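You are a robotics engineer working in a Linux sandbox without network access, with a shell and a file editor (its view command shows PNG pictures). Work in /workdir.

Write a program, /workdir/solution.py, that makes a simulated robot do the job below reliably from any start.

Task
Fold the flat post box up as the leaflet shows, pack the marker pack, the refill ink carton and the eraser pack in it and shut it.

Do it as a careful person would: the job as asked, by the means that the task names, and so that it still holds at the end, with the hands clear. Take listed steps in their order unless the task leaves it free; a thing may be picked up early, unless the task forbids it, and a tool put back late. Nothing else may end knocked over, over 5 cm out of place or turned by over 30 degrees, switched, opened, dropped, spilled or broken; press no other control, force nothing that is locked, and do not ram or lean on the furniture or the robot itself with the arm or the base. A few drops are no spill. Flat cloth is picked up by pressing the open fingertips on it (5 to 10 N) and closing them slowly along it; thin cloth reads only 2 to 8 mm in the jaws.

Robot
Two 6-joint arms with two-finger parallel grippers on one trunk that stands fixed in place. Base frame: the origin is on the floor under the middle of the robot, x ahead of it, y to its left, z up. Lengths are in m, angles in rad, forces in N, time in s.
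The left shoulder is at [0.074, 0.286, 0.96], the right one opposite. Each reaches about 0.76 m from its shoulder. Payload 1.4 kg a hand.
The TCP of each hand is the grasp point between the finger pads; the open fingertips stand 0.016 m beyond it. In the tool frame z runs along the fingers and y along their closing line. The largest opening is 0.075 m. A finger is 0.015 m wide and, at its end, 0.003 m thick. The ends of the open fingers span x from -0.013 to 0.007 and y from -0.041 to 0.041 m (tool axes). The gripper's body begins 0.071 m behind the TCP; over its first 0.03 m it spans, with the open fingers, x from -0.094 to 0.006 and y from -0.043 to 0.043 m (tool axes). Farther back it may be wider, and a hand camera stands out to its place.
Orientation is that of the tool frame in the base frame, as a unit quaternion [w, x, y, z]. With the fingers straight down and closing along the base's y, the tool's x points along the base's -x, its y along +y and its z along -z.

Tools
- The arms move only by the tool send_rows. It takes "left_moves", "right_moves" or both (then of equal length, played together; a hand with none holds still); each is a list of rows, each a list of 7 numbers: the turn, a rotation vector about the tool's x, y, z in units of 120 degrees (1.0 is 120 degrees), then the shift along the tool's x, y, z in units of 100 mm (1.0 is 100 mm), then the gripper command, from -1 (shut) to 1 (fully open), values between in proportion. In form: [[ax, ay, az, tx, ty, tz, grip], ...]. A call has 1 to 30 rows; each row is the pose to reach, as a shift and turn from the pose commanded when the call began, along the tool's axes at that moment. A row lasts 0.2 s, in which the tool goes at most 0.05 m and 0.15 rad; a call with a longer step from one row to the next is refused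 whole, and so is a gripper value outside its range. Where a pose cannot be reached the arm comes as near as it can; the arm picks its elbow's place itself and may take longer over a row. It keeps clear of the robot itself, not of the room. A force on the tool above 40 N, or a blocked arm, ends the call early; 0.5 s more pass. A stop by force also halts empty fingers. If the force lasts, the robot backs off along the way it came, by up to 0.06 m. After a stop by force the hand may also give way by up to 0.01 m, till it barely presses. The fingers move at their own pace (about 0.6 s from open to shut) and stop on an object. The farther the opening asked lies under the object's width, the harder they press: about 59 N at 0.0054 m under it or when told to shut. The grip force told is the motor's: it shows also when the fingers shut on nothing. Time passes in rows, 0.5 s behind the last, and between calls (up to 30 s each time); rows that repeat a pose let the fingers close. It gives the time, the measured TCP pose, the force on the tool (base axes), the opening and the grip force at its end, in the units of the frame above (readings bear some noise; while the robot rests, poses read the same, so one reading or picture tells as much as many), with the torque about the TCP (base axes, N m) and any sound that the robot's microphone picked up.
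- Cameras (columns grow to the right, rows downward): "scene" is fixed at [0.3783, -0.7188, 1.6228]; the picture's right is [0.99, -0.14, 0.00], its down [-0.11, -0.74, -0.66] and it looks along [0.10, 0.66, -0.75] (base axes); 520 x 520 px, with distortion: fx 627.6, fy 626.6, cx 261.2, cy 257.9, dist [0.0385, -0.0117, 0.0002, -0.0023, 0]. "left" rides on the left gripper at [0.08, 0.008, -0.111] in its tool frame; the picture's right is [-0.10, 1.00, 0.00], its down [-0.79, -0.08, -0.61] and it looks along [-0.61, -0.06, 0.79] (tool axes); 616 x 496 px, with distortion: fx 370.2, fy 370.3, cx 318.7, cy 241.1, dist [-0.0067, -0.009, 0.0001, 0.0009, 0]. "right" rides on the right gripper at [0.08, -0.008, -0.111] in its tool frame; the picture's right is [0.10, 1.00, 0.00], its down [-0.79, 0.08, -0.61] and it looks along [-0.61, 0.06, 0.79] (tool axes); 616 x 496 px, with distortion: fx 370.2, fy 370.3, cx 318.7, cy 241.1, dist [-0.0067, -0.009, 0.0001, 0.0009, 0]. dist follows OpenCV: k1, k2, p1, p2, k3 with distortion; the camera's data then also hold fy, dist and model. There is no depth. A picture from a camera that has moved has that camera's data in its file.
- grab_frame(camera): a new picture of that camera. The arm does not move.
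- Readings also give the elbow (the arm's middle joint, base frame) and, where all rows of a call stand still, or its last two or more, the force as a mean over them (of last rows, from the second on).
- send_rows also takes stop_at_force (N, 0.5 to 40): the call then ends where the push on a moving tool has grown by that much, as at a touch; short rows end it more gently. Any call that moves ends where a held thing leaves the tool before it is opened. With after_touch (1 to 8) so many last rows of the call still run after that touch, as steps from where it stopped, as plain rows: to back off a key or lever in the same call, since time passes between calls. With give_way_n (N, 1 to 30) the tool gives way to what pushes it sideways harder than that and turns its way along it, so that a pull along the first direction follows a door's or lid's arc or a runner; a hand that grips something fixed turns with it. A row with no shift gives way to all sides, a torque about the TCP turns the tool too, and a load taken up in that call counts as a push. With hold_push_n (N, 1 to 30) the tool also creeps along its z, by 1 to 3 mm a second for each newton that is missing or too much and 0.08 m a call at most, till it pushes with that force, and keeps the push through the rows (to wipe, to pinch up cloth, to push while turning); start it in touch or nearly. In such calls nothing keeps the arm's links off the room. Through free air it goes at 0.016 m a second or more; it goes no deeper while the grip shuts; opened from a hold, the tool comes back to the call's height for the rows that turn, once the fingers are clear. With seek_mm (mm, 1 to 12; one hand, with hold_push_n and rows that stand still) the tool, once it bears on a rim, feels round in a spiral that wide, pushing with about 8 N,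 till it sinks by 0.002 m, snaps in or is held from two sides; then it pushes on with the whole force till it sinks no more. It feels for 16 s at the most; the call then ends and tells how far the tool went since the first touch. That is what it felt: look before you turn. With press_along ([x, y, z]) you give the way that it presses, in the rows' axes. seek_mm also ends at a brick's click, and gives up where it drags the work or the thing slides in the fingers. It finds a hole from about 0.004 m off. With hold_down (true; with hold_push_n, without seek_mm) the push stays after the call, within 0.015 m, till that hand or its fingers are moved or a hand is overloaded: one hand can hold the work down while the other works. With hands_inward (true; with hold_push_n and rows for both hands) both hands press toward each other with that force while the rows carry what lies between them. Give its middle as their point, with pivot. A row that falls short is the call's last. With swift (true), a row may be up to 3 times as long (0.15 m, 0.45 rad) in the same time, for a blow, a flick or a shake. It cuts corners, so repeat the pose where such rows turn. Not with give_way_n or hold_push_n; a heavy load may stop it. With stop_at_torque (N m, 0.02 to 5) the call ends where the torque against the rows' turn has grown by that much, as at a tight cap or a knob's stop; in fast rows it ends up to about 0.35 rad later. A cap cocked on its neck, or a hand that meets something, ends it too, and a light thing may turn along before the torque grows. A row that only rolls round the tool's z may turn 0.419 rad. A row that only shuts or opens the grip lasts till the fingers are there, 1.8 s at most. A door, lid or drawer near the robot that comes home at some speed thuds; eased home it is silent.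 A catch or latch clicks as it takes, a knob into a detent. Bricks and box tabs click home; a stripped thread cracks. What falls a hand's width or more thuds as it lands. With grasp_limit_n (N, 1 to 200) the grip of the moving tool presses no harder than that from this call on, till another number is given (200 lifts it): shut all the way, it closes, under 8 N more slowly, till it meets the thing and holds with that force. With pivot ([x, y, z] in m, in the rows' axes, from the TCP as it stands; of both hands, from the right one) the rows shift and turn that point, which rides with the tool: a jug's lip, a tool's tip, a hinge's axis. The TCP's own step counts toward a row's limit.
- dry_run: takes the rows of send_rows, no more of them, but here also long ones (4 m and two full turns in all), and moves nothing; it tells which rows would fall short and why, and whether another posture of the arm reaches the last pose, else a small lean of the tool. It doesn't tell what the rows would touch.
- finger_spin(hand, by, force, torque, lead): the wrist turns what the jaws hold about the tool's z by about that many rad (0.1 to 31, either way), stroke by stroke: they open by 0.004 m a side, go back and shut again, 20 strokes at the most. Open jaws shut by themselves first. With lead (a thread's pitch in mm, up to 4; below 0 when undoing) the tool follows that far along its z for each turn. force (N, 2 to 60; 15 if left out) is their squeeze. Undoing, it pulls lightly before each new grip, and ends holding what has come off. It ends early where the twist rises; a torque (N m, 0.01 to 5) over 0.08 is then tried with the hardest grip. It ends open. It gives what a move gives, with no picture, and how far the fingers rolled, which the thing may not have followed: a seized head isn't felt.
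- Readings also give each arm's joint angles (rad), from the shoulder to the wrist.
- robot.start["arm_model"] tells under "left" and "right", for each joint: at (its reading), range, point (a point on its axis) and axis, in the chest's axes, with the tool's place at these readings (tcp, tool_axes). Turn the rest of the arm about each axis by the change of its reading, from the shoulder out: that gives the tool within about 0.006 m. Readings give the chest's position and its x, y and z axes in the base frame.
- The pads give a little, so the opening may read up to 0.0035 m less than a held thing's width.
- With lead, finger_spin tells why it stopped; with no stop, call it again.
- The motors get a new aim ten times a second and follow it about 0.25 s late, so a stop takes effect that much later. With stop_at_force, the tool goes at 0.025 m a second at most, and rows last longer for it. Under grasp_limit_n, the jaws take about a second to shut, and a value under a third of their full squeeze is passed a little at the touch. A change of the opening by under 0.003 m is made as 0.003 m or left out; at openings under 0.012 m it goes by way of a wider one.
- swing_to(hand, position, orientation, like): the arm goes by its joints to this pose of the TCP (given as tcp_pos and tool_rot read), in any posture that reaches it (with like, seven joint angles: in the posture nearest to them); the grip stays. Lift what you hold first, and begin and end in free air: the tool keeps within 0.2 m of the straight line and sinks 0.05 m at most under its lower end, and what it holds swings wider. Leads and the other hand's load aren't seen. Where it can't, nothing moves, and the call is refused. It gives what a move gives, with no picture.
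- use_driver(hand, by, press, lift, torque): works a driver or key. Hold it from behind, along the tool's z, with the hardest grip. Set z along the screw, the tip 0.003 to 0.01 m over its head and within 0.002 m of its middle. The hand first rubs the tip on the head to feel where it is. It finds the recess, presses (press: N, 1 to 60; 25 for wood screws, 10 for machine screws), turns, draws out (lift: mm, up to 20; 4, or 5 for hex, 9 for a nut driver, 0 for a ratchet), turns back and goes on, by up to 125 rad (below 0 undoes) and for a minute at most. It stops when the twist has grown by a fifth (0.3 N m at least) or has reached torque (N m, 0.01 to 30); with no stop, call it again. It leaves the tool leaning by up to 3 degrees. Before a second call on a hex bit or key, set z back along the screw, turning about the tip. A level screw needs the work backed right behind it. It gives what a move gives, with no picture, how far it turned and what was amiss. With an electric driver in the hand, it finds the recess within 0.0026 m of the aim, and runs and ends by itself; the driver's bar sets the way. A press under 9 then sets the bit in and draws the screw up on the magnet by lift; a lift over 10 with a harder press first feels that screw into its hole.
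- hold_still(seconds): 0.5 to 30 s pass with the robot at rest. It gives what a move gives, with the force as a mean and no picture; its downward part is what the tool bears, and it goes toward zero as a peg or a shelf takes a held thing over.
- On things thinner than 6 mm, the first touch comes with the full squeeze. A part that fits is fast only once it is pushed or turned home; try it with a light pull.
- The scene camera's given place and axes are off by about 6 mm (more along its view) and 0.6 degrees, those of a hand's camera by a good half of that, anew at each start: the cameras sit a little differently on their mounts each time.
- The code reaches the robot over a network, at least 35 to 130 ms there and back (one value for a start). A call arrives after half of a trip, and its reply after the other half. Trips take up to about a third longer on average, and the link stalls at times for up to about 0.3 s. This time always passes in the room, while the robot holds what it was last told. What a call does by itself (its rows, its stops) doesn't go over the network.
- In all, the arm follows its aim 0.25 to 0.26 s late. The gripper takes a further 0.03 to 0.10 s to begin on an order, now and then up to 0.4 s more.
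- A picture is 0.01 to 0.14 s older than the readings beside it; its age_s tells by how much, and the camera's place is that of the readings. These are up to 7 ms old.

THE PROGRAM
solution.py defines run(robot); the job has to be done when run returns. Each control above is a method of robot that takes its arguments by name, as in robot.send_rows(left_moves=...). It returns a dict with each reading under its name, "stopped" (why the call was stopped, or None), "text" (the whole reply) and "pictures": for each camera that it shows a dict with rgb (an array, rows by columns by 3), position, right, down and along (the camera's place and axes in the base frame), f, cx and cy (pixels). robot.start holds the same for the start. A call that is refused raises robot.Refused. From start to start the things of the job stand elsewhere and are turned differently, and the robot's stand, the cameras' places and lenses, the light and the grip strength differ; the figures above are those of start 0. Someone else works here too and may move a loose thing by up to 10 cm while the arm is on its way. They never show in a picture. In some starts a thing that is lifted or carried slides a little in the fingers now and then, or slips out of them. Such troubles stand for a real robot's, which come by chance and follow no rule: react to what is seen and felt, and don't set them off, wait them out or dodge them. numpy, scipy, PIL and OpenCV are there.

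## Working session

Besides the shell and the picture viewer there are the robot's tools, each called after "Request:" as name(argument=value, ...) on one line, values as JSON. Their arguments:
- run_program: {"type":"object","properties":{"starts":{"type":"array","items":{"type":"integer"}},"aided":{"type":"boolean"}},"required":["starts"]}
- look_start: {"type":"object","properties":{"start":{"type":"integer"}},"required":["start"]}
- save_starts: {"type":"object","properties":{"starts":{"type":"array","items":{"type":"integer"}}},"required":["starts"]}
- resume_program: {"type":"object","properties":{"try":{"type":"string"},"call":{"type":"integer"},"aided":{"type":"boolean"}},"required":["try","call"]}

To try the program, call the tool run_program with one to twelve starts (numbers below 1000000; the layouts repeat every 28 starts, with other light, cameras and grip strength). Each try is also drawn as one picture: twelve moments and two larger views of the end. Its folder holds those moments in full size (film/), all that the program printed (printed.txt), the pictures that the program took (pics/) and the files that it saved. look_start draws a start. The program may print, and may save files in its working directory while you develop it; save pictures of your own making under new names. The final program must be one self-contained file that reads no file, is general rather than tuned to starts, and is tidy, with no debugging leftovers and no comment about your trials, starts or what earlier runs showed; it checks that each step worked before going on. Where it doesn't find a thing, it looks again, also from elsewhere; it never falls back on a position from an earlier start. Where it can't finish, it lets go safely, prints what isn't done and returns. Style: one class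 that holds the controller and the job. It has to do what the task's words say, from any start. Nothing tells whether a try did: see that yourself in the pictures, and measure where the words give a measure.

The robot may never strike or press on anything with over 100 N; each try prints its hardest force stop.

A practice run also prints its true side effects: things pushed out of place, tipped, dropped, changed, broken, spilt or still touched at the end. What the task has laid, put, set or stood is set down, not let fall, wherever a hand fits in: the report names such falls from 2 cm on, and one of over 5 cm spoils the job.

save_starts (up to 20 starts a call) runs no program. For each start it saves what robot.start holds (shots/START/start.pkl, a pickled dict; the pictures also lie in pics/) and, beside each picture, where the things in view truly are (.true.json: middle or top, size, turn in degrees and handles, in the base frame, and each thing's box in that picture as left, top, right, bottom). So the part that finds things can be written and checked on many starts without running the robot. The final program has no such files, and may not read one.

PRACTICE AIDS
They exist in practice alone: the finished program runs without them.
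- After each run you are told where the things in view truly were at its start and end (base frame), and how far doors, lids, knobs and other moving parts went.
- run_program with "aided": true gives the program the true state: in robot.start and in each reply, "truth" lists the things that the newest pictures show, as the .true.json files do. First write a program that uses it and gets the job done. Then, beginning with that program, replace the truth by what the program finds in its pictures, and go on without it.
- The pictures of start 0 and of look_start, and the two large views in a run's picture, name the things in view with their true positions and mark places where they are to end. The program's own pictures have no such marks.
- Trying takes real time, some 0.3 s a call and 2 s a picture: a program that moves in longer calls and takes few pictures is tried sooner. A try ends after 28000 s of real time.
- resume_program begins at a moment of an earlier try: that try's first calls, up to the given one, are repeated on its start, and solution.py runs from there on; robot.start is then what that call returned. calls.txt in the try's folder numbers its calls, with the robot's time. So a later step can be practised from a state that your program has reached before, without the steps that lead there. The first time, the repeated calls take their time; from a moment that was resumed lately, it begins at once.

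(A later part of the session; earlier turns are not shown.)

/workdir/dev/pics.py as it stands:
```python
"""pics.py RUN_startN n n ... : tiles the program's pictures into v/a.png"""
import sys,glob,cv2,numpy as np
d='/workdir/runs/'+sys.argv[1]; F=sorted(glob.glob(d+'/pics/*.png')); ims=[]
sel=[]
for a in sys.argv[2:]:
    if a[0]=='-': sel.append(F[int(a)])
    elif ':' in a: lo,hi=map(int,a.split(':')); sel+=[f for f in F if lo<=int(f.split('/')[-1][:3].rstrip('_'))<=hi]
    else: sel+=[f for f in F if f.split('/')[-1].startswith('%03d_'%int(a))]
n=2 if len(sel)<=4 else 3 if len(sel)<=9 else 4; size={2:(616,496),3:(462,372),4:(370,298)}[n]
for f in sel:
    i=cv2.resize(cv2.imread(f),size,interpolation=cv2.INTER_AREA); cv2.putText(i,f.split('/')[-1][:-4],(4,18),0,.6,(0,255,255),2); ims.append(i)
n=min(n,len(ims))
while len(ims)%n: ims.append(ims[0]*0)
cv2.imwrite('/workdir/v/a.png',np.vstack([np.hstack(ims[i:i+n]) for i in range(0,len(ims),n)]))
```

Request:
run_program(starts=[91,92,93,94,95,96,97,98,99,100,105,107])

```text
start 91: the program ran to its end; ended at 1455 s after 564 calls; force stops 0; side effects: none; picture: runs/117_start91/film.png
truly, at the start (base frame, m): flat post box middle [0.388, 0.288, 0.741], turned -58.0 degrees; marker pack middle [0.516, -0.147, 0.758], turned -157.0 degrees; flat post box inside top [0.389, 0.289, 0.743], turned -58.0 degrees; refill ink carton middle [0.504, -0.06, 0.76], turned -164.0 degrees; eraser pack middle [0.448, 0.004, 0.757], turned -152.0 degrees; flat post box front wall middle [0.315, 0.243, 0.741], turned to -0.0 degrees (shut 90.0, open 0.0); flat post box wall top middle [0.292, 0.228, 0.741], turned to -0.0 degrees (shut 90.0, open 0.0); flat post box inner wall middle [0.269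, 0.214, 0.741], turned to -0.0 degrees (shut 90.0, open 0.0); flat post box left front ear middle [0.253, 0.34, 0.741], turned to -0.0 degrees (shut 90.0, open 0.0); flat post box right front ear middle [0.375, 0.144, 0.741], turned to -0.0 degrees (shut 90.0, open 0.0); flat post box left side middle [0.327, 0.386, 0.741], turned to 0.0 degrees (shut 90.0, open 0.0); flat post box right side middle [0.449, 0.19, 0.741], turned to 0.0 degrees (shut 90.0, open 0.0); flat post box back wall middle [0.461, 0.333, 0.741], turned to -0.0 degrees (shut 90.0, open 0.0); flat post box left back ear middle [0.399, 0.431, 0.741], turned to 0.0 degrees (shut 90.0, open 0.0); flat post box right back ear middle [0.521, 0.235, 0.741], turned to 0.0 degrees (shut 90.0, open 0.0); flat post box lid middle [0.529, 0.376, 0.741], turned to -0.0 degrees (shut 90.0, open 0.0)
truly, at the end (base frame, m): flat post box inside top [0.363, 0.137, 0.743], turned 10.0 degrees; flat post box back wall middle [0.352, 0.197, 0.766], turned to 87.6 degrees (shut 90.0, open 0.0); flat post box left back ear middle [0.29, 0.181, 0.765], turned to 89.4 degrees (shut 90.0, open 0.0); flat post box lid middle [0.362, 0.142, 0.786], turned to 95.7 degrees (shut 90.0, open 0.0)
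truly, parts that move: flat post box front wall turns from 90 (shut) to 0 (open) degrees: -0 at the start, -2.7 to 90.8 on the way, 89.5 at the end; flat post box wall top turns from 90 (shut) to 0 (open) degrees: -0 at the start, -0.1 to 98.6 on the way, 81.6 at the end; flat post box inner wall turns from 90 (shut) to 0 (open) degrees: -0 at the start, -0 to 109.1 on the way, 97.5 at the end; flat post box left front ear turns from 90 (shut) to 0 (open) degrees: -0 at the start, -69.8 to 153.6 on the way, 89.6 at the end; flat post box right front ear turns from 90 (shut) to 0 (open) degrees: -0 at the start, -16.3 to 161.6 on the way, 89.6 at the end; flat post box left side turns from 90 (shut) to 0 (open) degrees: 0 at the start, 0 to 158.2 on the way, 90.3 at the end; flat post box right side turns from 90 (shut) to 0 (open) degrees: 0 at the start, 0 to 142 on the way, 89.8 at the end; flat post box back wall turns from 90 (shut) to 0 (open) degrees: -0 at the start, -0.8 to 90.6 on the way, 87.6 at the end
The box is folded, packed and shut.

start 92: the program ran to its end; ended at 1294 s after 506 calls; force stops 0; side effects: none; picture: runs/117_start92/film.png
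truly, at the start (base frame, m): flat post box middle [0.418, 0.266, 0.741], turned -87.0 degrees; marker pack middle [0.47, -0.135, 0.758], turned 133.0 degrees; flat post box inside top [0.42, 0.266, 0.743], turned -87.0 degrees; refill ink carton middle [0.547, -0.094, 0.76], turned 126.0 degrees; eraser pack middle [0.588, -0.019, 0.757], turned 138.0 degrees; flat post box right front ear middle [0.338, 0.146, 0.741], turned to -0.0 degrees (shut 90.0, open 0.0); flat post box inner wall middle [0.278, 0.258, 0.741], turned to -0.0 degrees (shut 90.0, open 0.0); flat post box wall top middle [0.305, 0.259, 0.741], turned to -0.0 degrees (shut 90.0, open 0.0); flat post box front wall middle [0.333, 0.261, 0.741], turned to -0.0 degrees (shut 90.0, open 0.0); flat post box right side middle [0.425, 0.15, 0.741], turned to 0.0 degrees (shut 90.0, open 0.0); flat post box left front ear middle [0.324, 0.376, 0.741], turned to -0.0 degrees (shut 90.0, open 0.0); flat post box right back ear middle [0.51, 0.155, 0.741], turned to 0.0 degrees (shut 90.0, open 0.0); flat post box back wall middle [0.504, 0.271, 0.741], turned to -0.0 degrees (shut 90.0, open 0.0); flat post box left side middle [0.412, 0.381, 0.741], turned to 0.0 degrees (shut 90.0, open 0.0); flat post box right lid wing middle [0.593, 0.171, 0.741], turned to 0.0 degrees (shut 90.0, open 0.0); flat post box left back ear middle [0.497, 0.386, 0.741], turned to 0.0 degrees (shut 90.0, open 0.0)
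truly, at the end (base frame, m): flat post box middle [0.457, 0.15, 0.741], turned 26.0 degrees; flat post box inside top [0.457, 0.152, 0.743], turned 26.0 degrees; flat post box back wall middle [0.43, 0.207, 0.766], turned to 87.6 degrees (shut 90.0, open 0.0); flat post box left back ear middle [0.374, 0.175, 0.765], turned to 89.4 degrees (shut 90.0, open 0.0)
truly, parts that move: flat post box right front ear turns from 90 (shut) to 0 (open) degrees: -0 at the start, -76.4 to 161.9 on the way, 89.6 at the end; flat post box inner wall turns from 90 (shut) to 0 (open) degrees: -0 at the start, -0 to 110 on the way, 97.2 at the end; flat post box wall top turns from 90 (shut) to 0 (open) degrees: -0 at the start, -0.1 to 97.7 on the way, 81.9 at the end; flat post box front wall turns from 90 (shut) to 0 (open) degrees: -0 at the start, -1.4 to 90.6 on the way, 89.5 at the end; flat post box right side turns from 90 (shut) to 0 (open) degrees: 0 at the start, 0 to 160.2 on the way, 90.2 at the end; flat post box left front ear turns from 90 (shut) to 0 (open) degrees: -0 at the start, -76.9 to 152.3 on the way, 89.6 at the end; flat post box right back ear turns from 90 (shut) to 0 (open) degrees: 0 at the start, -76.4 to 155.3 on the way, 89.4 at the end; flat post box back wall turns from 90 (shut) to 0 (open) degrees: -0 at the start, -0.5 to 90.6 on the way, 87.6 at the end
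The box is folded, packed and shut.

start 93: the program ran to its end; ended at 1270 s after 490 calls; force stops 0; side effects: none; picture: runs/117_start93/film.png
truly, at the start (base frame, m): flat post box middle [0.407, 0.126, 0.741], turned -105.0 degrees; marker pack middle [0.361, -0.222, 0.758], turned 100.0 degrees; flat post box inside top [0.409, 0.125, 0.743], turned -105.0 degrees; refill ink carton middle [0.448, -0.23, 0.76], turned 93.0 degrees; eraser pack middle [0.523, -0.189, 0.757], turned 105.0 degrees; goods work board middle [0.445, -0.21, 0.744], turned 98.0 degrees; flat post box front wall middle [0.324, 0.147, 0.741], turned to -0.0 degrees (shut 90.0, open 0.0); flat post box wall top middle [0.298, 0.154, 0.741], turned to -0.0 degrees (shut 90.0, open 0.0); flat post box inner wall middle [0.272, 0.161, 0.741], turned to -0.0 degrees (shut 90.0, open 0.0); flat post box right front ear middle [0.293, 0.036, 0.741], turned to -0.0 degrees (shut 90.0, open 0.0); flat post box right side middle [0.378, 0.014, 0.741], turned to 0.0 degrees (shut 90.0, open 0.0); flat post box left front ear middle [0.352, 0.26, 0.741], turned to -0.0 degrees (shut 90.0, open 0.0); flat post box left side middle [0.437, 0.237, 0.741], turned to 0.0 degrees (shut 90.0, open 0.0); flat post box back wall middle [0.49, 0.104, 0.741], turned to -0.0 degrees (shut 90.0, open 0.0); flat post box right back ear middle [0.46, -0.008, 0.741], turned to 0.0 degrees (shut 90.0, open 0.0); flat post box left back ear middle [0.519, 0.216, 0.741], turned to 0.0 degrees (shut 90.0, open 0.0)
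truly, at the end (base frame, m): flat post box middle [0.466, 0.035, 0.741], turned 18.0 degrees; flat post box inside top [0.466, 0.037, 0.743], turned 18.0 degrees; goods work board middle [0.445, -0.21, 0.744], turned 98.0 degrees
truly, parts that move: flat post box front wall turns from 90 (shut) to 0 (open) degrees: -0 at the start, -3.5 to 90.6 on the way, 89.4 at the end; flat post box wall top turns from 90 (shut) to 0 (open) degrees: -0 at the start, -0.1 to 98.3 on the way, 83.4 at the end; flat post box inner wall turns from 90 (shut) to 0 (open) degrees: -0 at the start, -1.7 to 110.6 on the way, 95.8 at the end; flat post box right front ear turns from 90 (shut) to 0 (open) degrees: -0 at the start, -72.8 to 161.8 on the way, 89.6 at the end; flat post box right side turns from 90 (shut) to 0 (open) degrees: 0 at the start, 0 to 159.2 on the way, 90.2 at the end; flat post box left front ear turns from 90 (shut) to 0 (open) degrees: -0 at the start, -75.4 to 150 on the way, 89.6 at the end; flat post box left side turns from 90 (shut) to 0 (open) degrees: 0 at the start, 0 to 160 on the way, 89.8 at the end; flat post box back wall turns from 90 (shut) to 0 (open) degrees: -0 at the start, -2.1 to 90.7 on the way, 87.6 at the end
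The box is folded, packed and shut.

start 94: the program ran to its end; ended at 1251 s after 503 calls; force stops 0; side effects: none; picture: runs/117_start94/film.png
truly, at the start (base frame, m): flat post box middle [0.314, 0.101, 0.741], turned -99.0 degrees; marker pack middle [0.368, -0.18, 0.758], turned 85.0 degrees; flat post box inside top [0.316, 0.101, 0.743], turned -99.0 degrees; refill ink carton middle [0.45, -0.211, 0.76], turned 78.0 degrees; eraser pack middle [0.533, -0.191, 0.757], turned 90.0 degrees; flat post box front wall middle [0.229, 0.114, 0.741], turned to -0.0 degrees (shut 90.0, open 0.0); flat post box back wall middle [0.399, 0.088, 0.741], turned to -0.0 degrees (shut 90.0, open 0.0); flat post box left side middle [0.332, 0.216, 0.741], turned to 0.0 degrees (shut 90.0, open 0.0); flat post box wall top middle [0.202, 0.119, 0.741], turned to -0.0 degrees (shut 90.0, open 0.0); flat post box left front ear middle [0.245, 0.229, 0.741], turned to -0.0 degrees (shut 90.0, open 0.0); flat post box left back ear middle [0.416, 0.203, 0.741], turned to 0.0 degrees (shut 90.0, open 0.0); flat post box right side middle [0.297, -0.013, 0.741], turned to 0.0 degrees (shut 90.0, open 0.0); flat post box inner wall middle [0.176, 0.123, 0.741], turned to -0.0 degrees (shut 90.0, open 0.0); flat post box right front ear middle [0.21, 0.001, 0.741], turned to -0.0 degrees (shut 90.0, open 0.0); flat post box right back ear middle [0.381, -0.026, 0.741], turned to 0.0 degrees (shut 90.0, open 0.0); flat post box lid middle [0.479, 0.076, 0.741], turned to -0.0 degrees (shut 90.0, open 0.0)
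truly, at the end (base frame, m): flat post box middle [0.468, 0.043, 0.741], turned 15.0 degrees
truly, parts that move: flat post box front wall turns from 90 (shut) to 0 (open) degrees: -0 at the start, -1.7 to 91.3 on the way, 89.5 at the end; flat post box back wall turns from 90 (shut) to 0 (open) degrees: -0 at the start, -2.1 to 90.6 on the way, 87.6 at the end; flat post box left side turns from 90 (shut) to 0 (open) degrees: 0 at the start, 0 to 159.7 on the way, 90.2 at the end; flat post box wall top turns from 90 (shut) to 0 (open) degrees: -0 at the start, -0.1 to 97.9 on the way, 79.3 at the end; flat post box left front ear turns from 90 (shut) to 0 (open) degrees: -0 at the start, -74.7 to 155.3 on the way, 89.6 at the end; flat post box left back ear turns from 90 (shut) to 0 (open) degrees: 0 at the start, -74.7 to 161.4 on the way, 89.4 at the end; flat post box right side turns from 90 (shut) to 0 (open) degrees: 0 at the start, 0 to 140.7 on the way, 90.6 at the end; flat post box inner wall turns from 90 (shut) to 0 (open) degrees: -0 at the start, -0 to 109.9 on the way, 99.7 at the end
The box is folded, packed and shut.

start 95: the program ran to its end; ended at 1627 s after 622 calls; force stops 1, the hardest at 40 N; side effects: none; picture: runs/117_start95/film.png
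truly, at the start (base frame, m): flat post box middle [0.456, 0.163, 0.741], turned -104.0 degrees; marker pack middle [0.53, -0.247, 0.758], turned 165.0 degrees; flat post box inside top [0.457, 0.163, 0.743], turned -104.0 degrees; refill ink carton middle [0.574, -0.171, 0.76], turned 158.0 degrees; eraser pack middle [0.569, -0.086, 0.757], turned 170.0 degrees; flat post box right front ear middle [0.342, 0.074, 0.741], turned to -0.0 degrees (shut 90.0, open 0.0); flat post box wall top middle [0.346, 0.192, 0.741], turned to -0.0 degrees (shut 90.0, open 0.0); flat post box inner wall middle [0.32, 0.199, 0.741], turned to -0.0 degrees (shut 90.0, open 0.0); flat post box front wall middle [0.373, 0.185, 0.741], turned to -0.0 degrees (shut 90.0, open 0.0); flat post box right side middle [0.427, 0.051, 0.741], turned to 0.0 degrees (shut 90.0, open 0.0); flat post box left front ear middle [0.4, 0.297, 0.741], turned to -0.0 degrees (shut 90.0, open 0.0); flat post box right back ear middle [0.509, 0.03, 0.741], turned to 0.0 degrees (shut 90.0, open 0.0); flat post box back wall middle [0.539, 0.142, 0.741], turned to -0.0 degrees (shut 90.0, open 0.0); flat post box left side middle [0.485, 0.275, 0.741], turned to 0.0 degrees (shut 90.0, open 0.0); flat post box left back ear middle [0.567, 0.254, 0.741], turned to 0.0 degrees (shut 90.0, open 0.0); flat post box right lid wing middle [0.593, 0.02, 0.741], turned to 0.0 degrees (shut 90.0, open 0.0)
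truly, at the end (base frame, m): flat post box middle [0.52, 0.145, 0.741], turned 13.0 degrees; flat post box inside top [0.52, 0.146, 0.743], turned 13.0 degrees; flat post box left back ear middle [0.445, 0.188, 0.766], turned to 89.4 degrees (shut 90.0, open 0.0); flat post box back wall middle [0.507, 0.206, 0.766], turned to 87.6 degrees (shut 90.0, open 0.0)
truly, parts that move: flat post box right front ear turns from 90 (shut) to 0 (open) degrees: -0 at the start, -35.4 to 162.2 on the way, 89.6 at the end; flat post box wall top turns from 90 (shut) to 0 (open) degrees: -0 at the start, -0 to 98 on the way, 79.7 at the end; flat post box inner wall turns from 90 (shut) to 0 (open) degrees: -0 at the start, -0 to 109.7 on the way, 99.3 at the end; flat post box front wall turns from 90 (shut) to 0 (open) degrees: -0 at the start, -0 to 90.6 on the way, 89.5 at the end; flat post box right side turns from 90 (shut) to 0 (open) degrees: 0 at the start, 0 to 148.5 on the way, 89.9 at the end; flat post box left front ear turns from 90 (shut) to 0 (open) degrees: -0 at the start, -74.9 to 154.3 on the way, 89.6 at the end; flat post box right back ear turns from 90 (shut) to 0 (open) degrees: 0 at the start, -35.3 to 156.8 on the way, 89.3 at the end; flat post box back wall turns from 90 (shut) to 0 (open) degrees: -0 at the start, -1.7 to 90.6 on the way, 87.6 at the end
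The box is folded, packed and shut.

start 96: the program ran to its end; ended at 1201 s after 481 calls; force stops 1, the hardest at 40 N; side effects: none; picture: runs/117_start96/film.png
truly, at the start (base frame, m): flat post box middle [0.438, 0.07, 0.741], turned -74.0 degrees; marker pack middle [0.457, -0.34, 0.758], turned 178.0 degrees; flat post box inside top [0.439, 0.071, 0.743], turned -74.0 degrees; refill ink carton middle [0.482, -0.256, 0.76], turned 171.0 degrees; eraser pack middle [0.457, -0.175, 0.757], turned -177.0 degrees; flat post box inner wall middle [0.303, 0.033, 0.741], turned to -0.0 degrees (shut 90.0, open 0.0); flat post box wall top middle [0.328, 0.04, 0.741], turned to -0.0 degrees (shut 90.0, open 0.0); flat post box front wall middle [0.355, 0.047, 0.741], turned to -0.0 degrees (shut 90.0, open 0.0); flat post box left front ear middle [0.322, 0.158, 0.741], turned to -0.0 degrees (shut 90.0, open 0.0); flat post box right front ear middle [0.384, -0.065, 0.741], turned to -0.0 degrees (shut 90.0, open 0.0); flat post box left side middle [0.407, 0.182, 0.741], turned to 0.0 degrees (shut 90.0, open 0.0); goods work board middle [0.462, -0.255, 0.744], turned 176.0 degrees; flat post box right side middle [0.468, -0.041, 0.741], turned to 0.0 degrees (shut 90.0, open 0.0); flat post box back wall middle [0.52, 0.093, 0.741], turned to -0.0 degrees (shut 90.0, open 0.0); flat post box left back ear middle [0.489, 0.204, 0.741], turned to 0.0 degrees (shut 90.0, open 0.0); flat post box right back ear middle [0.551, -0.018, 0.741], turned to 0.0 degrees (shut 90.0, open 0.0)
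truly, at the end (base frame, m): flat post box middle [0.473, 0.08, 0.741], turned 18.0 degrees; goods work board middle [0.462, -0.255, 0.744], turned 176.0 degrees
truly, parts that move: flat post box inner wall turns from 90 (shut) to 0 (open) degrees: -0 at the start, -0 to 109.4 on the way, 92.3 at the end; flat post box wall top turns from 90 (shut) to 0 (open) degrees: -0 at the start, -0.1 to 97.2 on the way, 86.8 at the end; flat post box front wall turns from 90 (shut) to 0 (open) degrees: -0 at the start, -2.6 to 90.6 on the way, 89.4 at the end; flat post box left front ear turns from 90 (shut) to 0 (open) degrees: -0 at the start, -75.5 to 154.1 on the way, 89.6 at the end; flat post box right front ear turns from 90 (shut) to 0 (open) degrees: -0 at the start, -71.3 to 162.7 on the way, 90.1 at the end; flat post box left side turns from 90 (shut) to 0 (open) degrees: 0 at the start, 0 to 160 on the way, 90 at the end; flat post box right side turns from 90 (shut) to 0 (open) degrees: 0 at the start, 0 to 158.8 on the way, 89.9 at the end; flat post box back wall turns from 90 (shut) to 0 (open) degrees: -0 at the start, -1.8 to 90.6 on the way, 87.6 at the end
The box is folded, packed and shut.

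start 97: the program ran to its end; ended at 1264 s after 528 calls; force stops 0; side effects: none; picture: runs/117_start97/film.png
truly, at the start (base frame, m): flat post box middle [0.387, 0.05, 0.741], turned -99.0 degrees; marker pack middle [0.403, -0.199, 0.758], turned 42.0 degrees; flat post box inside top [0.389, 0.05, 0.743], turned -99.0 degrees; refill ink carton middle [0.442, -0.276, 0.76], turned 35.0 degrees; eraser pack middle [0.517, -0.318, 0.757], turned 47.0 degrees; flat post box wall top middle [0.276, 0.069, 0.741], turned to -0.0 degrees (shut 90.0, open 0.0); flat post box front wall middle [0.303, 0.065, 0.741], turned to -0.0 degrees (shut 90.0, open 0.0); flat post box inner wall middle [0.249, 0.073, 0.741], turned to -0.0 degrees (shut 90.0, open 0.0); flat post box right front ear middle [0.282, -0.049, 0.741], turned to -0.0 degrees (shut 90.0, open 0.0); flat post box right side middle [0.368, -0.064, 0.741], turned to 0.0 degrees (shut 90.0, open 0.0); goods work board middle [0.458, -0.263, 0.744], turned 40.0 degrees; flat post box left front ear middle [0.32, 0.179, 0.741], turned to -0.0 degrees (shut 90.0, open 0.0); flat post box left side middle [0.406, 0.164, 0.741], turned to 0.0 degrees (shut 90.0, open 0.0); flat post box right back ear middle [0.452, -0.078, 0.741], turned to 0.0 degrees (shut 90.0, open 0.0); flat post box back wall middle [0.472, 0.036, 0.741], turned to -0.0 degrees (shut 90.0, open 0.0); flat post box left back ear middle [0.49, 0.15, 0.741], turned to 0.0 degrees (shut 90.0, open 0.0)
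truly, at the end (base frame, m): flat post box middle [0.506, 0.015, 0.741], turned 26.0 degrees; goods work board middle [0.458, -0.263, 0.744], turned 40.0 degrees
truly, parts that move: flat post box wall top turns from 90 (shut) to 0 (open) degrees: -0 at the start, -0.1 to 92 on the way, 78.2 at the end; flat post box front wall turns from 90 (shut) to 0 (open) degrees: -0 at the start, -0.5 to 90.6 on the way, 89.5 at the end; flat post box inner wall turns from 90 (shut) to 0 (open) degrees: -0 at the start, -1.1 to 111.3 on the way, 100.8 at the end; flat post box right front ear turns from 90 (shut) to 0 (open) degrees: -0 at the start, -74.6 to 162.1 on the way, 89.6 at the end; flat post box right side turns from 90 (shut) to 0 (open) degrees: 0 at the start, 0 to 159.7 on the way, 90 at the end; flat post box left front ear turns from 90 (shut) to 0 (open) degrees: -0 at the start, -76.5 to 154.6 on the way, 89.6 at the end; flat post box left side turns from 90 (shut) to 0 (open) degrees: 0 at the start, 0 to 160.3 on the way, 89.8 at the end; flat post box right back ear turns from 90 (shut) to 0 (open) degrees: 0 at the start, -74.6 to 161.1 on the way, 89.4 at the end
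The box is folded, packed and shut.

start 98: the program ran to its end; ended at 1338 s after 526 calls; force stops 0; side effects: none; picture: runs/117_start98/film.png
truly, at the start (base frame, m): flat post box middle [0.337, 0.191, 0.741], turned -59.0 degrees; marker pack middle [0.34, -0.036, 0.758], turned 30.0 degrees; flat post box inside top [0.338, 0.192, 0.743], turned -59.0 degrees; refill ink carton middle [0.362, -0.12, 0.76], turned 23.0 degrees; eraser pack middle [0.427, -0.177, 0.757], turned 35.0 degrees; flat post box right side middle [0.396, 0.092, 0.741], turned to 0.0 degrees (shut 90.0, open 0.0); flat post box back wall middle [0.41, 0.235, 0.741], turned to -0.0 degrees (shut 90.0, open 0.0); flat post box front wall middle [0.263, 0.147, 0.741], turned to -0.0 degrees (shut 90.0, open 0.0); flat post box right back ear middle [0.469, 0.136, 0.741], turned to 0.0 degrees (shut 90.0, open 0.0); flat post box right front ear middle [0.321, 0.047, 0.741], turned to -0.0 degrees (shut 90.0, open 0.0); flat post box wall top middle [0.239, 0.133, 0.741], turned to -0.0 degrees (shut 90.0, open 0.0); flat post box inner wall middle [0.216, 0.12, 0.741], turned to -0.0 degrees (shut 90.0, open 0.0); flat post box left side middle [0.277, 0.291, 0.741], turned to 0.0 degrees (shut 90.0, open 0.0); flat post box lid middle [0.479, 0.276, 0.741], turned to -0.0 degrees (shut 90.0, open 0.0); flat post box left back ear middle [0.351, 0.334, 0.741], turned to 0.0 degrees (shut 90.0, open 0.0); flat post box right lid wing middle [0.535, 0.188, 0.741], turned to 0.0 degrees (shut 90.0, open 0.0)
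truly, at the end (base frame, m): flat post box middle [0.329, 0.131, 0.741], turned 3.0 degrees; flat post box inside top [0.329, 0.133, 0.743], turned 3.0 degrees; flat post box back wall middle [0.326, 0.194, 0.766], turned to 87.7 degrees (shut 90.0, open 0.0); flat post box left back ear middle [0.262, 0.187, 0.765], turned to 89.5 degrees (shut 90.0, open 0.0); flat post box lid middle [0.328, 0.138, 0.786], turned to 95.6 degrees (shut 90.0, open 0.0); flat post box left lid wing middle [0.242, 0.133, 0.768], turned to 92.5 degrees (shut 90.0, open 0.0)
truly, parts that move: flat post box right side turns from 90 (shut) to 0 (open) degrees: 0 at the start, 0 to 141.3 on the way, 89.8 at the end; flat post box back wall turns from 90 (shut) to 0 (open) degrees: -0 at the start, -2.5 to 90.6 on the way, 87.7 at the end; flat post box front wall turns from 90 (shut) to 0 (open) degrees: -0 at the start, -1.4 to 90.6 on the way, 89.5 at the end; flat post box right back ear turns from 90 (shut) to 0 (open) degrees: 0 at the start, -14.1 to 150 on the way, 89.4 at the end; flat post box right front ear turns from 90 (shut) to 0 (open) degrees: -0 at the start, -14.1 to 160.2 on the way, 89.6 at the end; flat post box wall top turns from 90 (shut) to 0 (open) degrees: -0 at the start, -0.1 to 97.5 on the way, 81.2 at the end; flat post box inner wall turns from 90 (shut) to 0 (open) degrees: -0 at the start, -0 to 110.3 on the way, 97.9 at the end; flat post box left side turns from 90 (shut) to 0 (open) degrees: 0 at the start, 0 to 159.9 on the way, 90.2 at the end
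The box is folded, packed and shut.

start 99: the program ran to its end; ended at 1787 s after 669 calls; force stops 0; side effects: none; picture: runs/117_start99/film.png
truly, at the start (base frame, m): flat post box middle [0.28, 0.124, 0.741], turned -96.0 degrees; marker pack middle [0.427, -0.238, 0.758], turned -178.0 degrees; flat post box inside top [0.281, 0.124, 0.743], turned -96.0 degrees; refill ink carton middle [0.447, -0.153, 0.76], turned 175.0 degrees; eraser pack middle [0.417, -0.073, 0.757], turned -173.0 degrees; goods work board middle [0.427, -0.153, 0.744], turned -180.0 degrees; flat post box back wall middle [0.365, 0.115, 0.741], turned to -0.0 degrees (shut 90.0, open 0.0); flat post box right back ear middle [0.352, 0.0, 0.741], turned to 0.0 degrees (shut 90.0, open 0.0); flat post box front wall middle [0.194, 0.133, 0.741], turned to -0.0 degrees (shut 90.0, open 0.0); flat post box right side middle [0.268, 0.009, 0.741], turned to 0.0 degrees (shut 90.0, open 0.0); flat post box left side middle [0.292, 0.239, 0.741], turned to 0.0 degrees (shut 90.0, open 0.0); flat post box left back ear middle [0.377, 0.23, 0.741], turned to 0.0 degrees (shut 90.0, open 0.0); flat post box lid middle [0.445, 0.107, 0.741], turned to -0.0 degrees (shut 90.0, open 0.0); flat post box right lid wing middle [0.437, 0.002, 0.741], turned to 0.0 degrees (shut 90.0, open 0.0); flat post box wall top middle [0.167, 0.136, 0.741], turned to -0.0 degrees (shut 90.0, open 0.0); flat post box right front ear middle [0.181, 0.018, 0.741], turned to -0.0 degrees (shut 90.0, open 0.0)
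truly, at the end (base frame, m): flat post box middle [0.495, 0.017, 0.748], turned 16.0 degrees
truly, parts that move: flat post box back wall turns from 90 (shut) to 0 (open) degrees: -0 at the start, -3.3 to 90.6 on the way, 87.6 at the end; flat post box right back ear turns from 90 (shut) to 0 (open) degrees: 0 at the start, -27.9 to 153 on the way, 90 at the end; flat post box front wall turns from 90 (shut) to 0 (open) degrees: -0 at the start, -0.6 to 90.9 on the way, 89.4 at the end; flat post box right side turns from 90 (shut) to 0 (open) degrees: 0 at the start, 0 to 146.6 on the way, 90.7 at the end; flat post box left side turns from 90 (shut) to 0 (open) degrees: 0 at the start, 0 to 160.5 on the way, 89.9 at the end; flat post box left back ear turns from 90 (shut) to 0 (open) degrees: 0 at the start, -77.2 to 162 on the way, 89.4 at the end; flat post box lid turns from 90 (shut) to 0 (open) degrees: -0 at the start, -0.1 to 95.4 on the way, 95.2 at the end; flat post box right lid wing turns from 90 (shut) to 0 (open) degrees: 0 at the start, 0 to 172 on the way, 95 at the end
Stopped: lost sight of the box. Not done: shutting the box.

start 100: the program ran to its end; ended at 1275 s after 496 calls; force stops 0; side effects: none; picture: runs/117_start100/film.png
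truly, at the start (base frame, m): flat post box middle [0.43, 0.135, 0.741], turned -73.0 degrees; marker pack middle [0.504, -0.255, 0.758], turned 151.0 degrees; flat post box inside top [0.431, 0.135, 0.743], turned -73.0 degrees; refill ink carton middle [0.565, -0.192, 0.76], turned 144.0 degrees; eraser pack middle [0.58, -0.108, 0.757], turned 156.0 degrees; flat post box wall top middle [0.321, 0.103, 0.741], turned to -0.0 degrees (shut 90.0, open 0.0); flat post box front wall middle [0.347, 0.11, 0.741], turned to -0.0 degrees (shut 90.0, open 0.0); flat post box inner wall middle [0.295, 0.095, 0.741], turned to -0.0 degrees (shut 90.0, open 0.0); flat post box right front ear middle [0.379, -0.001, 0.741], turned to -0.0 degrees (shut 90.0, open 0.0); flat post box left front ear middle [0.313, 0.221, 0.741], turned to -0.0 degrees (shut 90.0, open 0.0); flat post box right side middle [0.463, 0.024, 0.741], turned to 0.0 degrees (shut 90.0, open 0.0); flat post box left side middle [0.397, 0.246, 0.741], turned to 0.0 degrees (shut 90.0, open 0.0); flat post box back wall middle [0.512, 0.159, 0.741], turned to -0.0 degrees (shut 90.0, open 0.0); flat post box right back ear middle [0.544, 0.048, 0.741], turned to 0.0 degrees (shut 90.0, open 0.0); flat post box left back ear middle [0.478, 0.27, 0.741], turned to 0.0 degrees (shut 90.0, open 0.0); flat post box lid middle [0.589, 0.182, 0.741], turned to -0.0 degrees (shut 90.0, open 0.0)
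truly, at the end (base frame, m): flat post box middle [0.483, 0.065, 0.741], turned 25.0 degrees; flat post box inside top [0.482, 0.066, 0.743], turned 25.0 degrees
truly, parts that move: flat post box wall top turns from 90 (shut) to 0 (open) degrees: -0 at the start, -0.1 to 98.1 on the way, 80.8 at the end; flat post box front wall turns from 90 (shut) to 0 (open) degrees: -0 at the start, -0.5 to 90.6 on the way, 89.5 at the end; flat post box inner wall turns from 90 (shut) to 0 (open) degrees: -0 at the start, -0 to 109.5 on the way, 98.2 at the end; flat post box right front ear turns from 90 (shut) to 0 (open) degrees: -0 at the start, -65 to 162.9 on the way, 89.6 at the end; flat post box left front ear turns from 90 (shut) to 0 (open) degrees: -0 at the start, -76.2 to 147.6 on the way, 89.6 at the end; flat post box right side turns from 90 (shut) to 0 (open) degrees: 0 at the start, 0 to 157.4 on the way, 90 at the end; flat post box left side turns from 90 (shut) to 0 (open) degrees: 0 at the start, 0 to 160.2 on the way, 91.3 at the end; flat post box back wall turns from 90 (shut) to 0 (open) degrees: -0 at the start, -1.2 to 90.6 on the way, 87.6 at the end
The box is folded, packed and shut.

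start 105: the program ran to its end; ended at 1499 s after 568 calls; force stops 0; side effects: none; picture: runs/117_start105/film.png
truly, at the start (base frame, m): flat post box middle [0.452, 0.276, 0.741], turned -82.0 degrees; marker pack middle [0.333, -0.051, 0.758], turned 105.0 degrees; flat post box inside top [0.454, 0.276, 0.743], turned -82.0 degrees; refill ink carton middle [0.42, -0.051, 0.76], turned 98.0 degrees; eraser pack middle [0.492, -0.005, 0.757], turned 110.0 degrees; flat post box inner wall middle [0.313, 0.257, 0.741], turned to -0.0 degrees (shut 90.0, open 0.0); flat post box wall top middle [0.34, 0.261, 0.741], turned to -0.0 degrees (shut 90.0, open 0.0); flat post box front wall middle [0.367, 0.265, 0.741], turned to -0.0 degrees (shut 90.0, open 0.0); flat post box left front ear middle [0.35, 0.379, 0.741], turned to -0.0 degrees (shut 90.0, open 0.0); flat post box right front ear middle [0.381, 0.15, 0.741], turned to -0.0 degrees (shut 90.0, open 0.0); flat post box left side middle [0.436, 0.391, 0.741], turned to 0.0 degrees (shut 90.0, open 0.0); flat post box right side middle [0.468, 0.162, 0.741], turned to 0.0 degrees (shut 90.0, open 0.0); flat post box back wall middle [0.537, 0.288, 0.741], turned to -0.0 degrees (shut 90.0, open 0.0); flat post box left back ear middle [0.521, 0.402, 0.741], turned to 0.0 degrees (shut 90.0, open 0.0); flat post box right back ear middle [0.552, 0.173, 0.741], turned to 0.0 degrees (shut 90.0, open 0.0); goods work board middle [0.416, -0.032, 0.744], turned 103.0 degrees
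truly, at the end (base frame, m): flat post box middle [0.359, 0.153, 0.741], turned 15.0 degrees; flat post box back wall middle [0.343, 0.214, 0.766], turned to 87.6 degrees (shut 90.0, open 0.0); flat post box left back ear middle [0.281, 0.193, 0.765], turned to 89.4 degrees (shut 90.0, open 0.0); flat post box lid middle [0.357, 0.16, 0.786], turned to 95.7 degrees (shut 90.0, open 0.0); flat post box left lid wing middle [0.274, 0.136, 0.769], turned to 94.1 degrees (shut 90.0, open 0.0)
truly, parts that move: flat post box inner wall turns from 90 (shut) to 0 (open) degrees: -0 at the start, -4.3 to 109.3 on the way, 96.6 at the end; flat post box wall top turns from 90 (shut) to 0 (open) degrees: -0 at the start, -0.1 to 98.9 on the way, 82.5 at the end; flat post box front wall turns from 90 (shut) to 0 (open) degrees: -0 at the start, -1.2 to 90.9 on the way, 89.4 at the end; flat post box left front ear turns from 90 (shut) to 0 (open) degrees: -0 at the start, -74.6 to 146.3 on the way, 89.6 at the end; flat post box right front ear turns from 90 (shut) to 0 (open) degrees: -0 at the start, -72.6 to 161.7 on the way, 89.6 at the end; flat post box left side turns from 90 (shut) to 0 (open) degrees: 0 at the start, 0 to 159.7 on the way, 90.1 at the end; flat post box right side turns from 90 (shut) to 0 (open) degrees: 0 at the start, 0 to 159.1 on the way, 89.8 at the end; flat post box back wall turns from 90 (shut) to 0 (open) degrees: -0 at the start, -2.4 to 90.6 on the way, 87.6 at the end
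The box is folded, packed and shut.

start 107: the program ran to its end; ended at 1252 s after 501 calls; force stops 0; side effects: none; picture: runs/117_start107/film.png
truly, at the start (base frame, m): flat post box middle [0.301, 0.217, 0.741], turned -15.0 degrees; marker pack middle [0.395, -0.17, 0.758], turned 96.0 degrees; flat post box inside top [0.302, 0.218, 0.743], turned -15.0 degrees; refill ink carton middle [0.481, -0.184, 0.76], turned 89.0 degrees; eraser pack middle [0.559, -0.148, 0.757], turned 101.0 degrees; flat post box right side middle [0.413, 0.186, 0.741], turned to 0.0 degrees (shut 90.0, open 0.0); flat post box right front ear middle [0.389, 0.102, 0.741], turned to -0.0 degrees (shut 90.0, open 0.0); flat post box front wall middle [0.278, 0.134, 0.741], turned to -0.0 degrees (shut 90.0, open 0.0); flat post box wall top middle [0.271, 0.108, 0.741], turned to -0.0 degrees (shut 90.0, open 0.0); goods work board middle [0.48, -0.164, 0.744], turned 94.0 degrees; flat post box right back ear middle [0.435, 0.268, 0.741], turned to 0.0 degrees (shut 90.0, open 0.0); flat post box back wall middle [0.324, 0.299, 0.741], turned to -0.0 degrees (shut 90.0, open 0.0); flat post box inner wall middle [0.264, 0.082, 0.741], turned to -0.0 degrees (shut 90.0, open 0.0); flat post box left side middle [0.19, 0.248, 0.741], turned to 0.0 degrees (shut 90.0, open 0.0); flat post box right lid wing middle [0.447, 0.352, 0.741], turned to 0.0 degrees (shut 90.0, open 0.0); flat post box lid middle [0.346, 0.377, 0.741], turned to -0.0 degrees (shut 90.0, open 0.0)
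truly, at the end (base frame, m): flat post box middle [0.431, 0.066, 0.741], turned 10.0 degrees
truly, parts that move: flat post box right side turns from 90 (shut) to 0 (open) degrees: 0 at the start, 0 to 147.7 on the way, 89.8 at the end; flat post box right front ear turns from 90 (shut) to 0 (open) degrees: -0 at the start, -32 to 155.5 on the way, 89.6 at the end; flat post box front wall turns from 90 (shut) to 0 (open) degrees: -0 at the start, -1.6 to 90.7 on the way, 89.4 at the end; flat post box wall top turns from 90 (shut) to 0 (open) degrees: -0 at the start, -0.1 to 98.1 on the way, 87.6 at the end; flat post box right back ear turns from 90 (shut) to 0 (open) degrees: 0 at the start, -31.9 to 159.2 on the way, 89.4 at the end; flat post box back wall turns from 90 (shut) to 0 (open) degrees: -0 at the start, -1.4 to 90.6 on the way, 87.6 at the end; flat post box inner wall turns from 90 (shut) to 0 (open) degrees: -0 at the start, -5.6 to 108.6 on the way, 91.6 at the end; flat post box left side turns from 90 (shut) to 0 (open) degrees: 0 at the start, 0 to 143.7 on the way, 89.8 at the end
The box is folded, packed and shut.
```

```bash
cd /workdir; md5sum solution.py bak/clean4.py; ls runs/117_start99; ls runs/117_start99/pics/*.png | tail -42 | xargs -n1 basename | tr '\n' ' '; python dev/pics.py 117_start99 -16 -15 -14 -13 -12 -11 -10 -9 -8 -7 -6 -5 -4 -3 -2 -1
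```

```text
843e27c4c33e4ffb60f53ac974572602  solution.py
843e27c4c33e4ffb60f53ac974572602  bak/clean4.py
calls.txt
film
film.png
pics
printed.txt
solution.py
536_left.png 541_scene.png 543_left.png 545_left.png 549_left.png 553_right.png 557_left.png 572_right.png 576_scene.png 578_left.png 581_right.png 583_right.png 587_left.png 601_right.png 605_scene.png 607_left.png 610_right.png 612_right.png 614_scene.png 616_left.png 619_right.png 623_left.png 638_right.png 662_scene.png 664_left.png 667_right.png 669_scene.png 671_left.png 674_right.png 678_left.png 693_right.png 698_scene.png 700_left.png 703_right.png 705_right.png 707_scene.png 709_left.png 712_right.png 716_left.png 720_scene.png 722_right.png 725_left.png 
```

View /workdir/runs/117_start99/film.png

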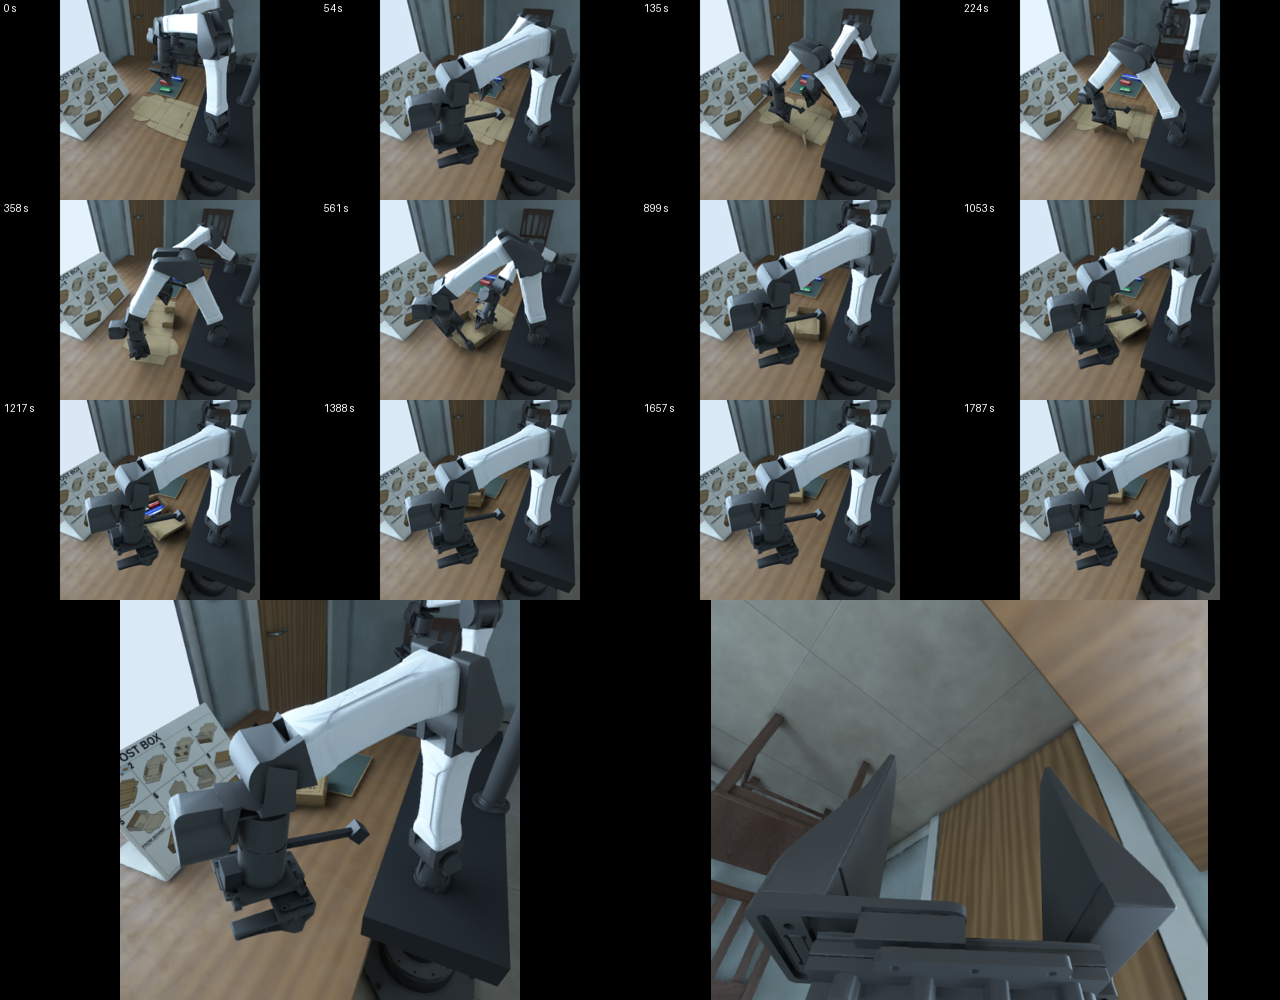

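View /workdir/v/a.png

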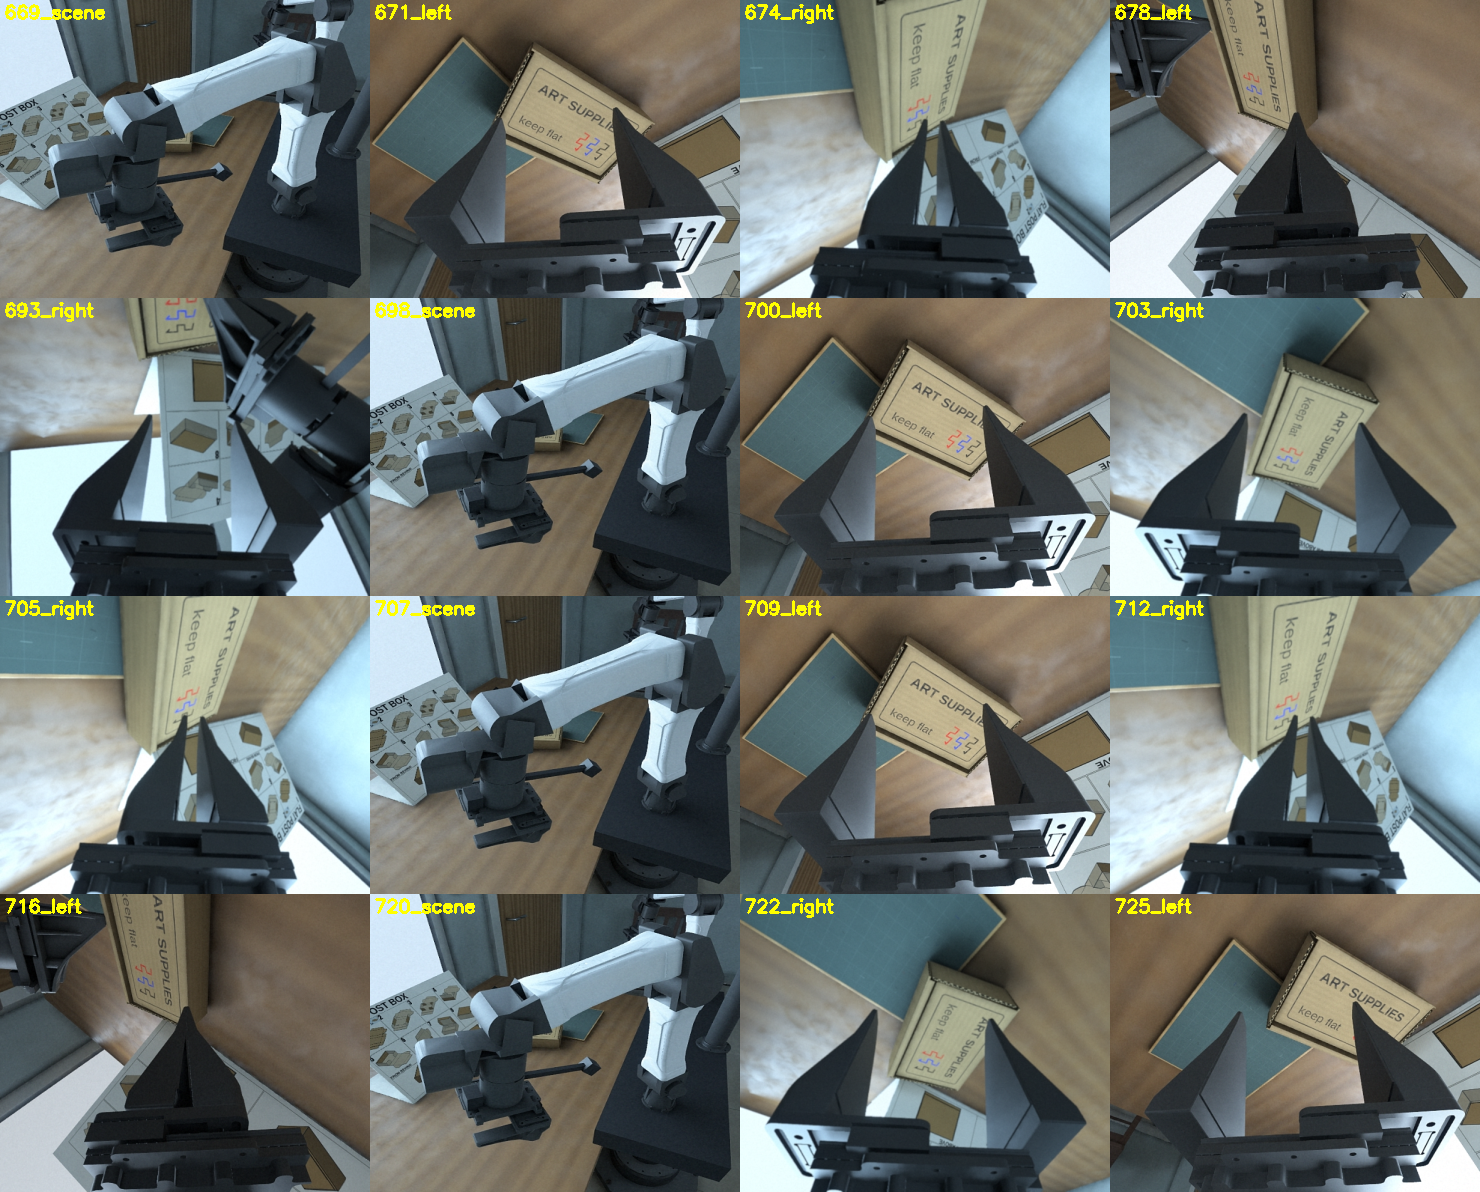

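```bash
cd /workdir; python dev/pics.py 117_start99 545:667; cat dev/raw.py; sed -n 490,669p runs/117_start99/calls.txt | awk '{printf "%s:%s%s ", $1, $2, ($4=="grab_frame"?"G":($4=="hold_still"?"H":""))}'
```

```text
"""offline access to the pictures of a clean run"""
exec(open('/workdir/dev/lib.py').read())
def packer(run):
    n=int(run.split('start')[1]); b=BoxPacker(Still(n)); b.reading=dict(b.reading); b.log=print; b.run_=run; b.n=0
    for h in SIDE: b.reading[h+'_joint angles']=list(np.insert(PARKED,2,0))
    return b
def raw(b,n,opening=75,cam=None):
    f=[f for f in sorted(glob.glob('/workdir/runs/%s/pics/%03d_*.png'%(b.run_,n))) if not cam or cam in f][0]; c=f[:-4].split('_')[-1]
    p=dict(json.load(open(f[:-4]+'.json')),rgb=cv2.imread(f)[...,::-1].copy())
    if c in SIDE:
        for h in SIDE: b.reading[h+'_joint angles']=list(np.insert(PARKED,2,0))
        b.reading[c+'_gripper_width']=opening/1000; b.reading[c+'_joint angles']=list(np.insert(solve(c,told_pose(p)@inv(b.mount[c]))[0],2,0))
    class R:
        def grab_frame(s,camera): return {'pictures':{camera:p}}
    b.robot=R(); return c
490:1221.5G 491:1228.7 492:1228.7G 493:1229.7 494:1235.2 495:1237.5 496:1237.6G 497:1244.5 498:1245.3 499:1251.6 500:1251.7G 501:1252.6 502:1256.2 503:1258.9 504:1259.0G 505:1261.5 506:1268.2 507:1270.3 508:1271.8 509:1272.6 510:1273.3 511:1274.3 512:1280.8H 513:1282.2 514:1282.9 515:1283.6 516:1286.6 517:1289.4 518:1289.4G 519:1295.3 520:1298.4 521:1304.0 522:1304.0G 523:1311.0 524:1311.1G 525:1326.6 526:1331.1 527:1331.2G 528:1338.0 529:1338.1G 530:1340.7 531:1344.2 532:1348.2 533:1348.2G 534:1350.3 535:1354.9 536:1356.0 537:1356.8 538:1357.5 539:1358.2 540:1364.8H 541:1366.1 542:1366.8 543:1367.6 544:1370.5 545:1373.5 546:1373.5G 547:1379.5 548:1382.7 549:1388.0 550:1388.1G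 551:1395.1 552:1395.1G 553:1409.3 554:1413.9 555:1413.9G 556:1421.0 557:1421.0G 558:1428.2 559:1428.2G 560:1432.6 561:1432.7G 562:1438.7 563:1443.8 564:1443.9G 565:1446.2 566:1449.8 567:1452.9 568:1453.0G 569:1455.0 570:1459.6 571:1460.8 572:1461.5 573:1462.2 574:1463.0 575:1463.7 576:1464.5 577:1471.0H 578:1472.3 579:1473.2 580:1473.9 581:1476.9 582:1479.5 583:1479.5G 584:1481.5 585:1484.8 586:1486.2 587:1489.5 588:1493.5 589:1495.0 590:1495.7 591:1496.4 592:1497.8 593:1498.5 594:1499.5 595:1500.6 596:1502.0 597:1504.9 598:1507.1 599:1507.8 600:1508.5 601:1509.7 602:1512.6 603:1516.0 604:1517.7 605:1522.5 606:1522.5G 607:1532.1 608:1532.2G 609:1560.5 610:1565.6 611:1565.7G 612:1572.1 613:1572.2G 614:1582.3 615:1582.3G 616:1601.2 617:1606.4 618:1606.4G 619:1608.8 620:1612.4 621:1616.5 622:1616.6G 623:1617.8 624:1622.6 625:1623.7 626:1624.4 627:1625.2 628:1626.1 629:1626.9 630:1627.6 631:1634.1H 632:1635.5 633:1636.2 634:1637.0 635:1639.9 636:1642.3 637:1642.3G 638:1648.3 639:1652.7 640:1657.5 641:1657.5G 642:1665.0 643:1665.0G 644:1679.3 645:1683.5 646:1683.5G 647:1697.2 648:1697.2G 649:1703.9 650:1703.9G 651:1711.8 652:1711.9G 653:1730.2 654:1735.6 655:1735.6G 656:1737.9 657:1741.4 658:1744.8 659:1744.8G 660:1749.6 661:1752.6 662:1757.3 663:1757.4G 664:1766.4 665:1766.5G 666:1773.9 667:1778.5 668:1778.5G 669:1787.0 
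```

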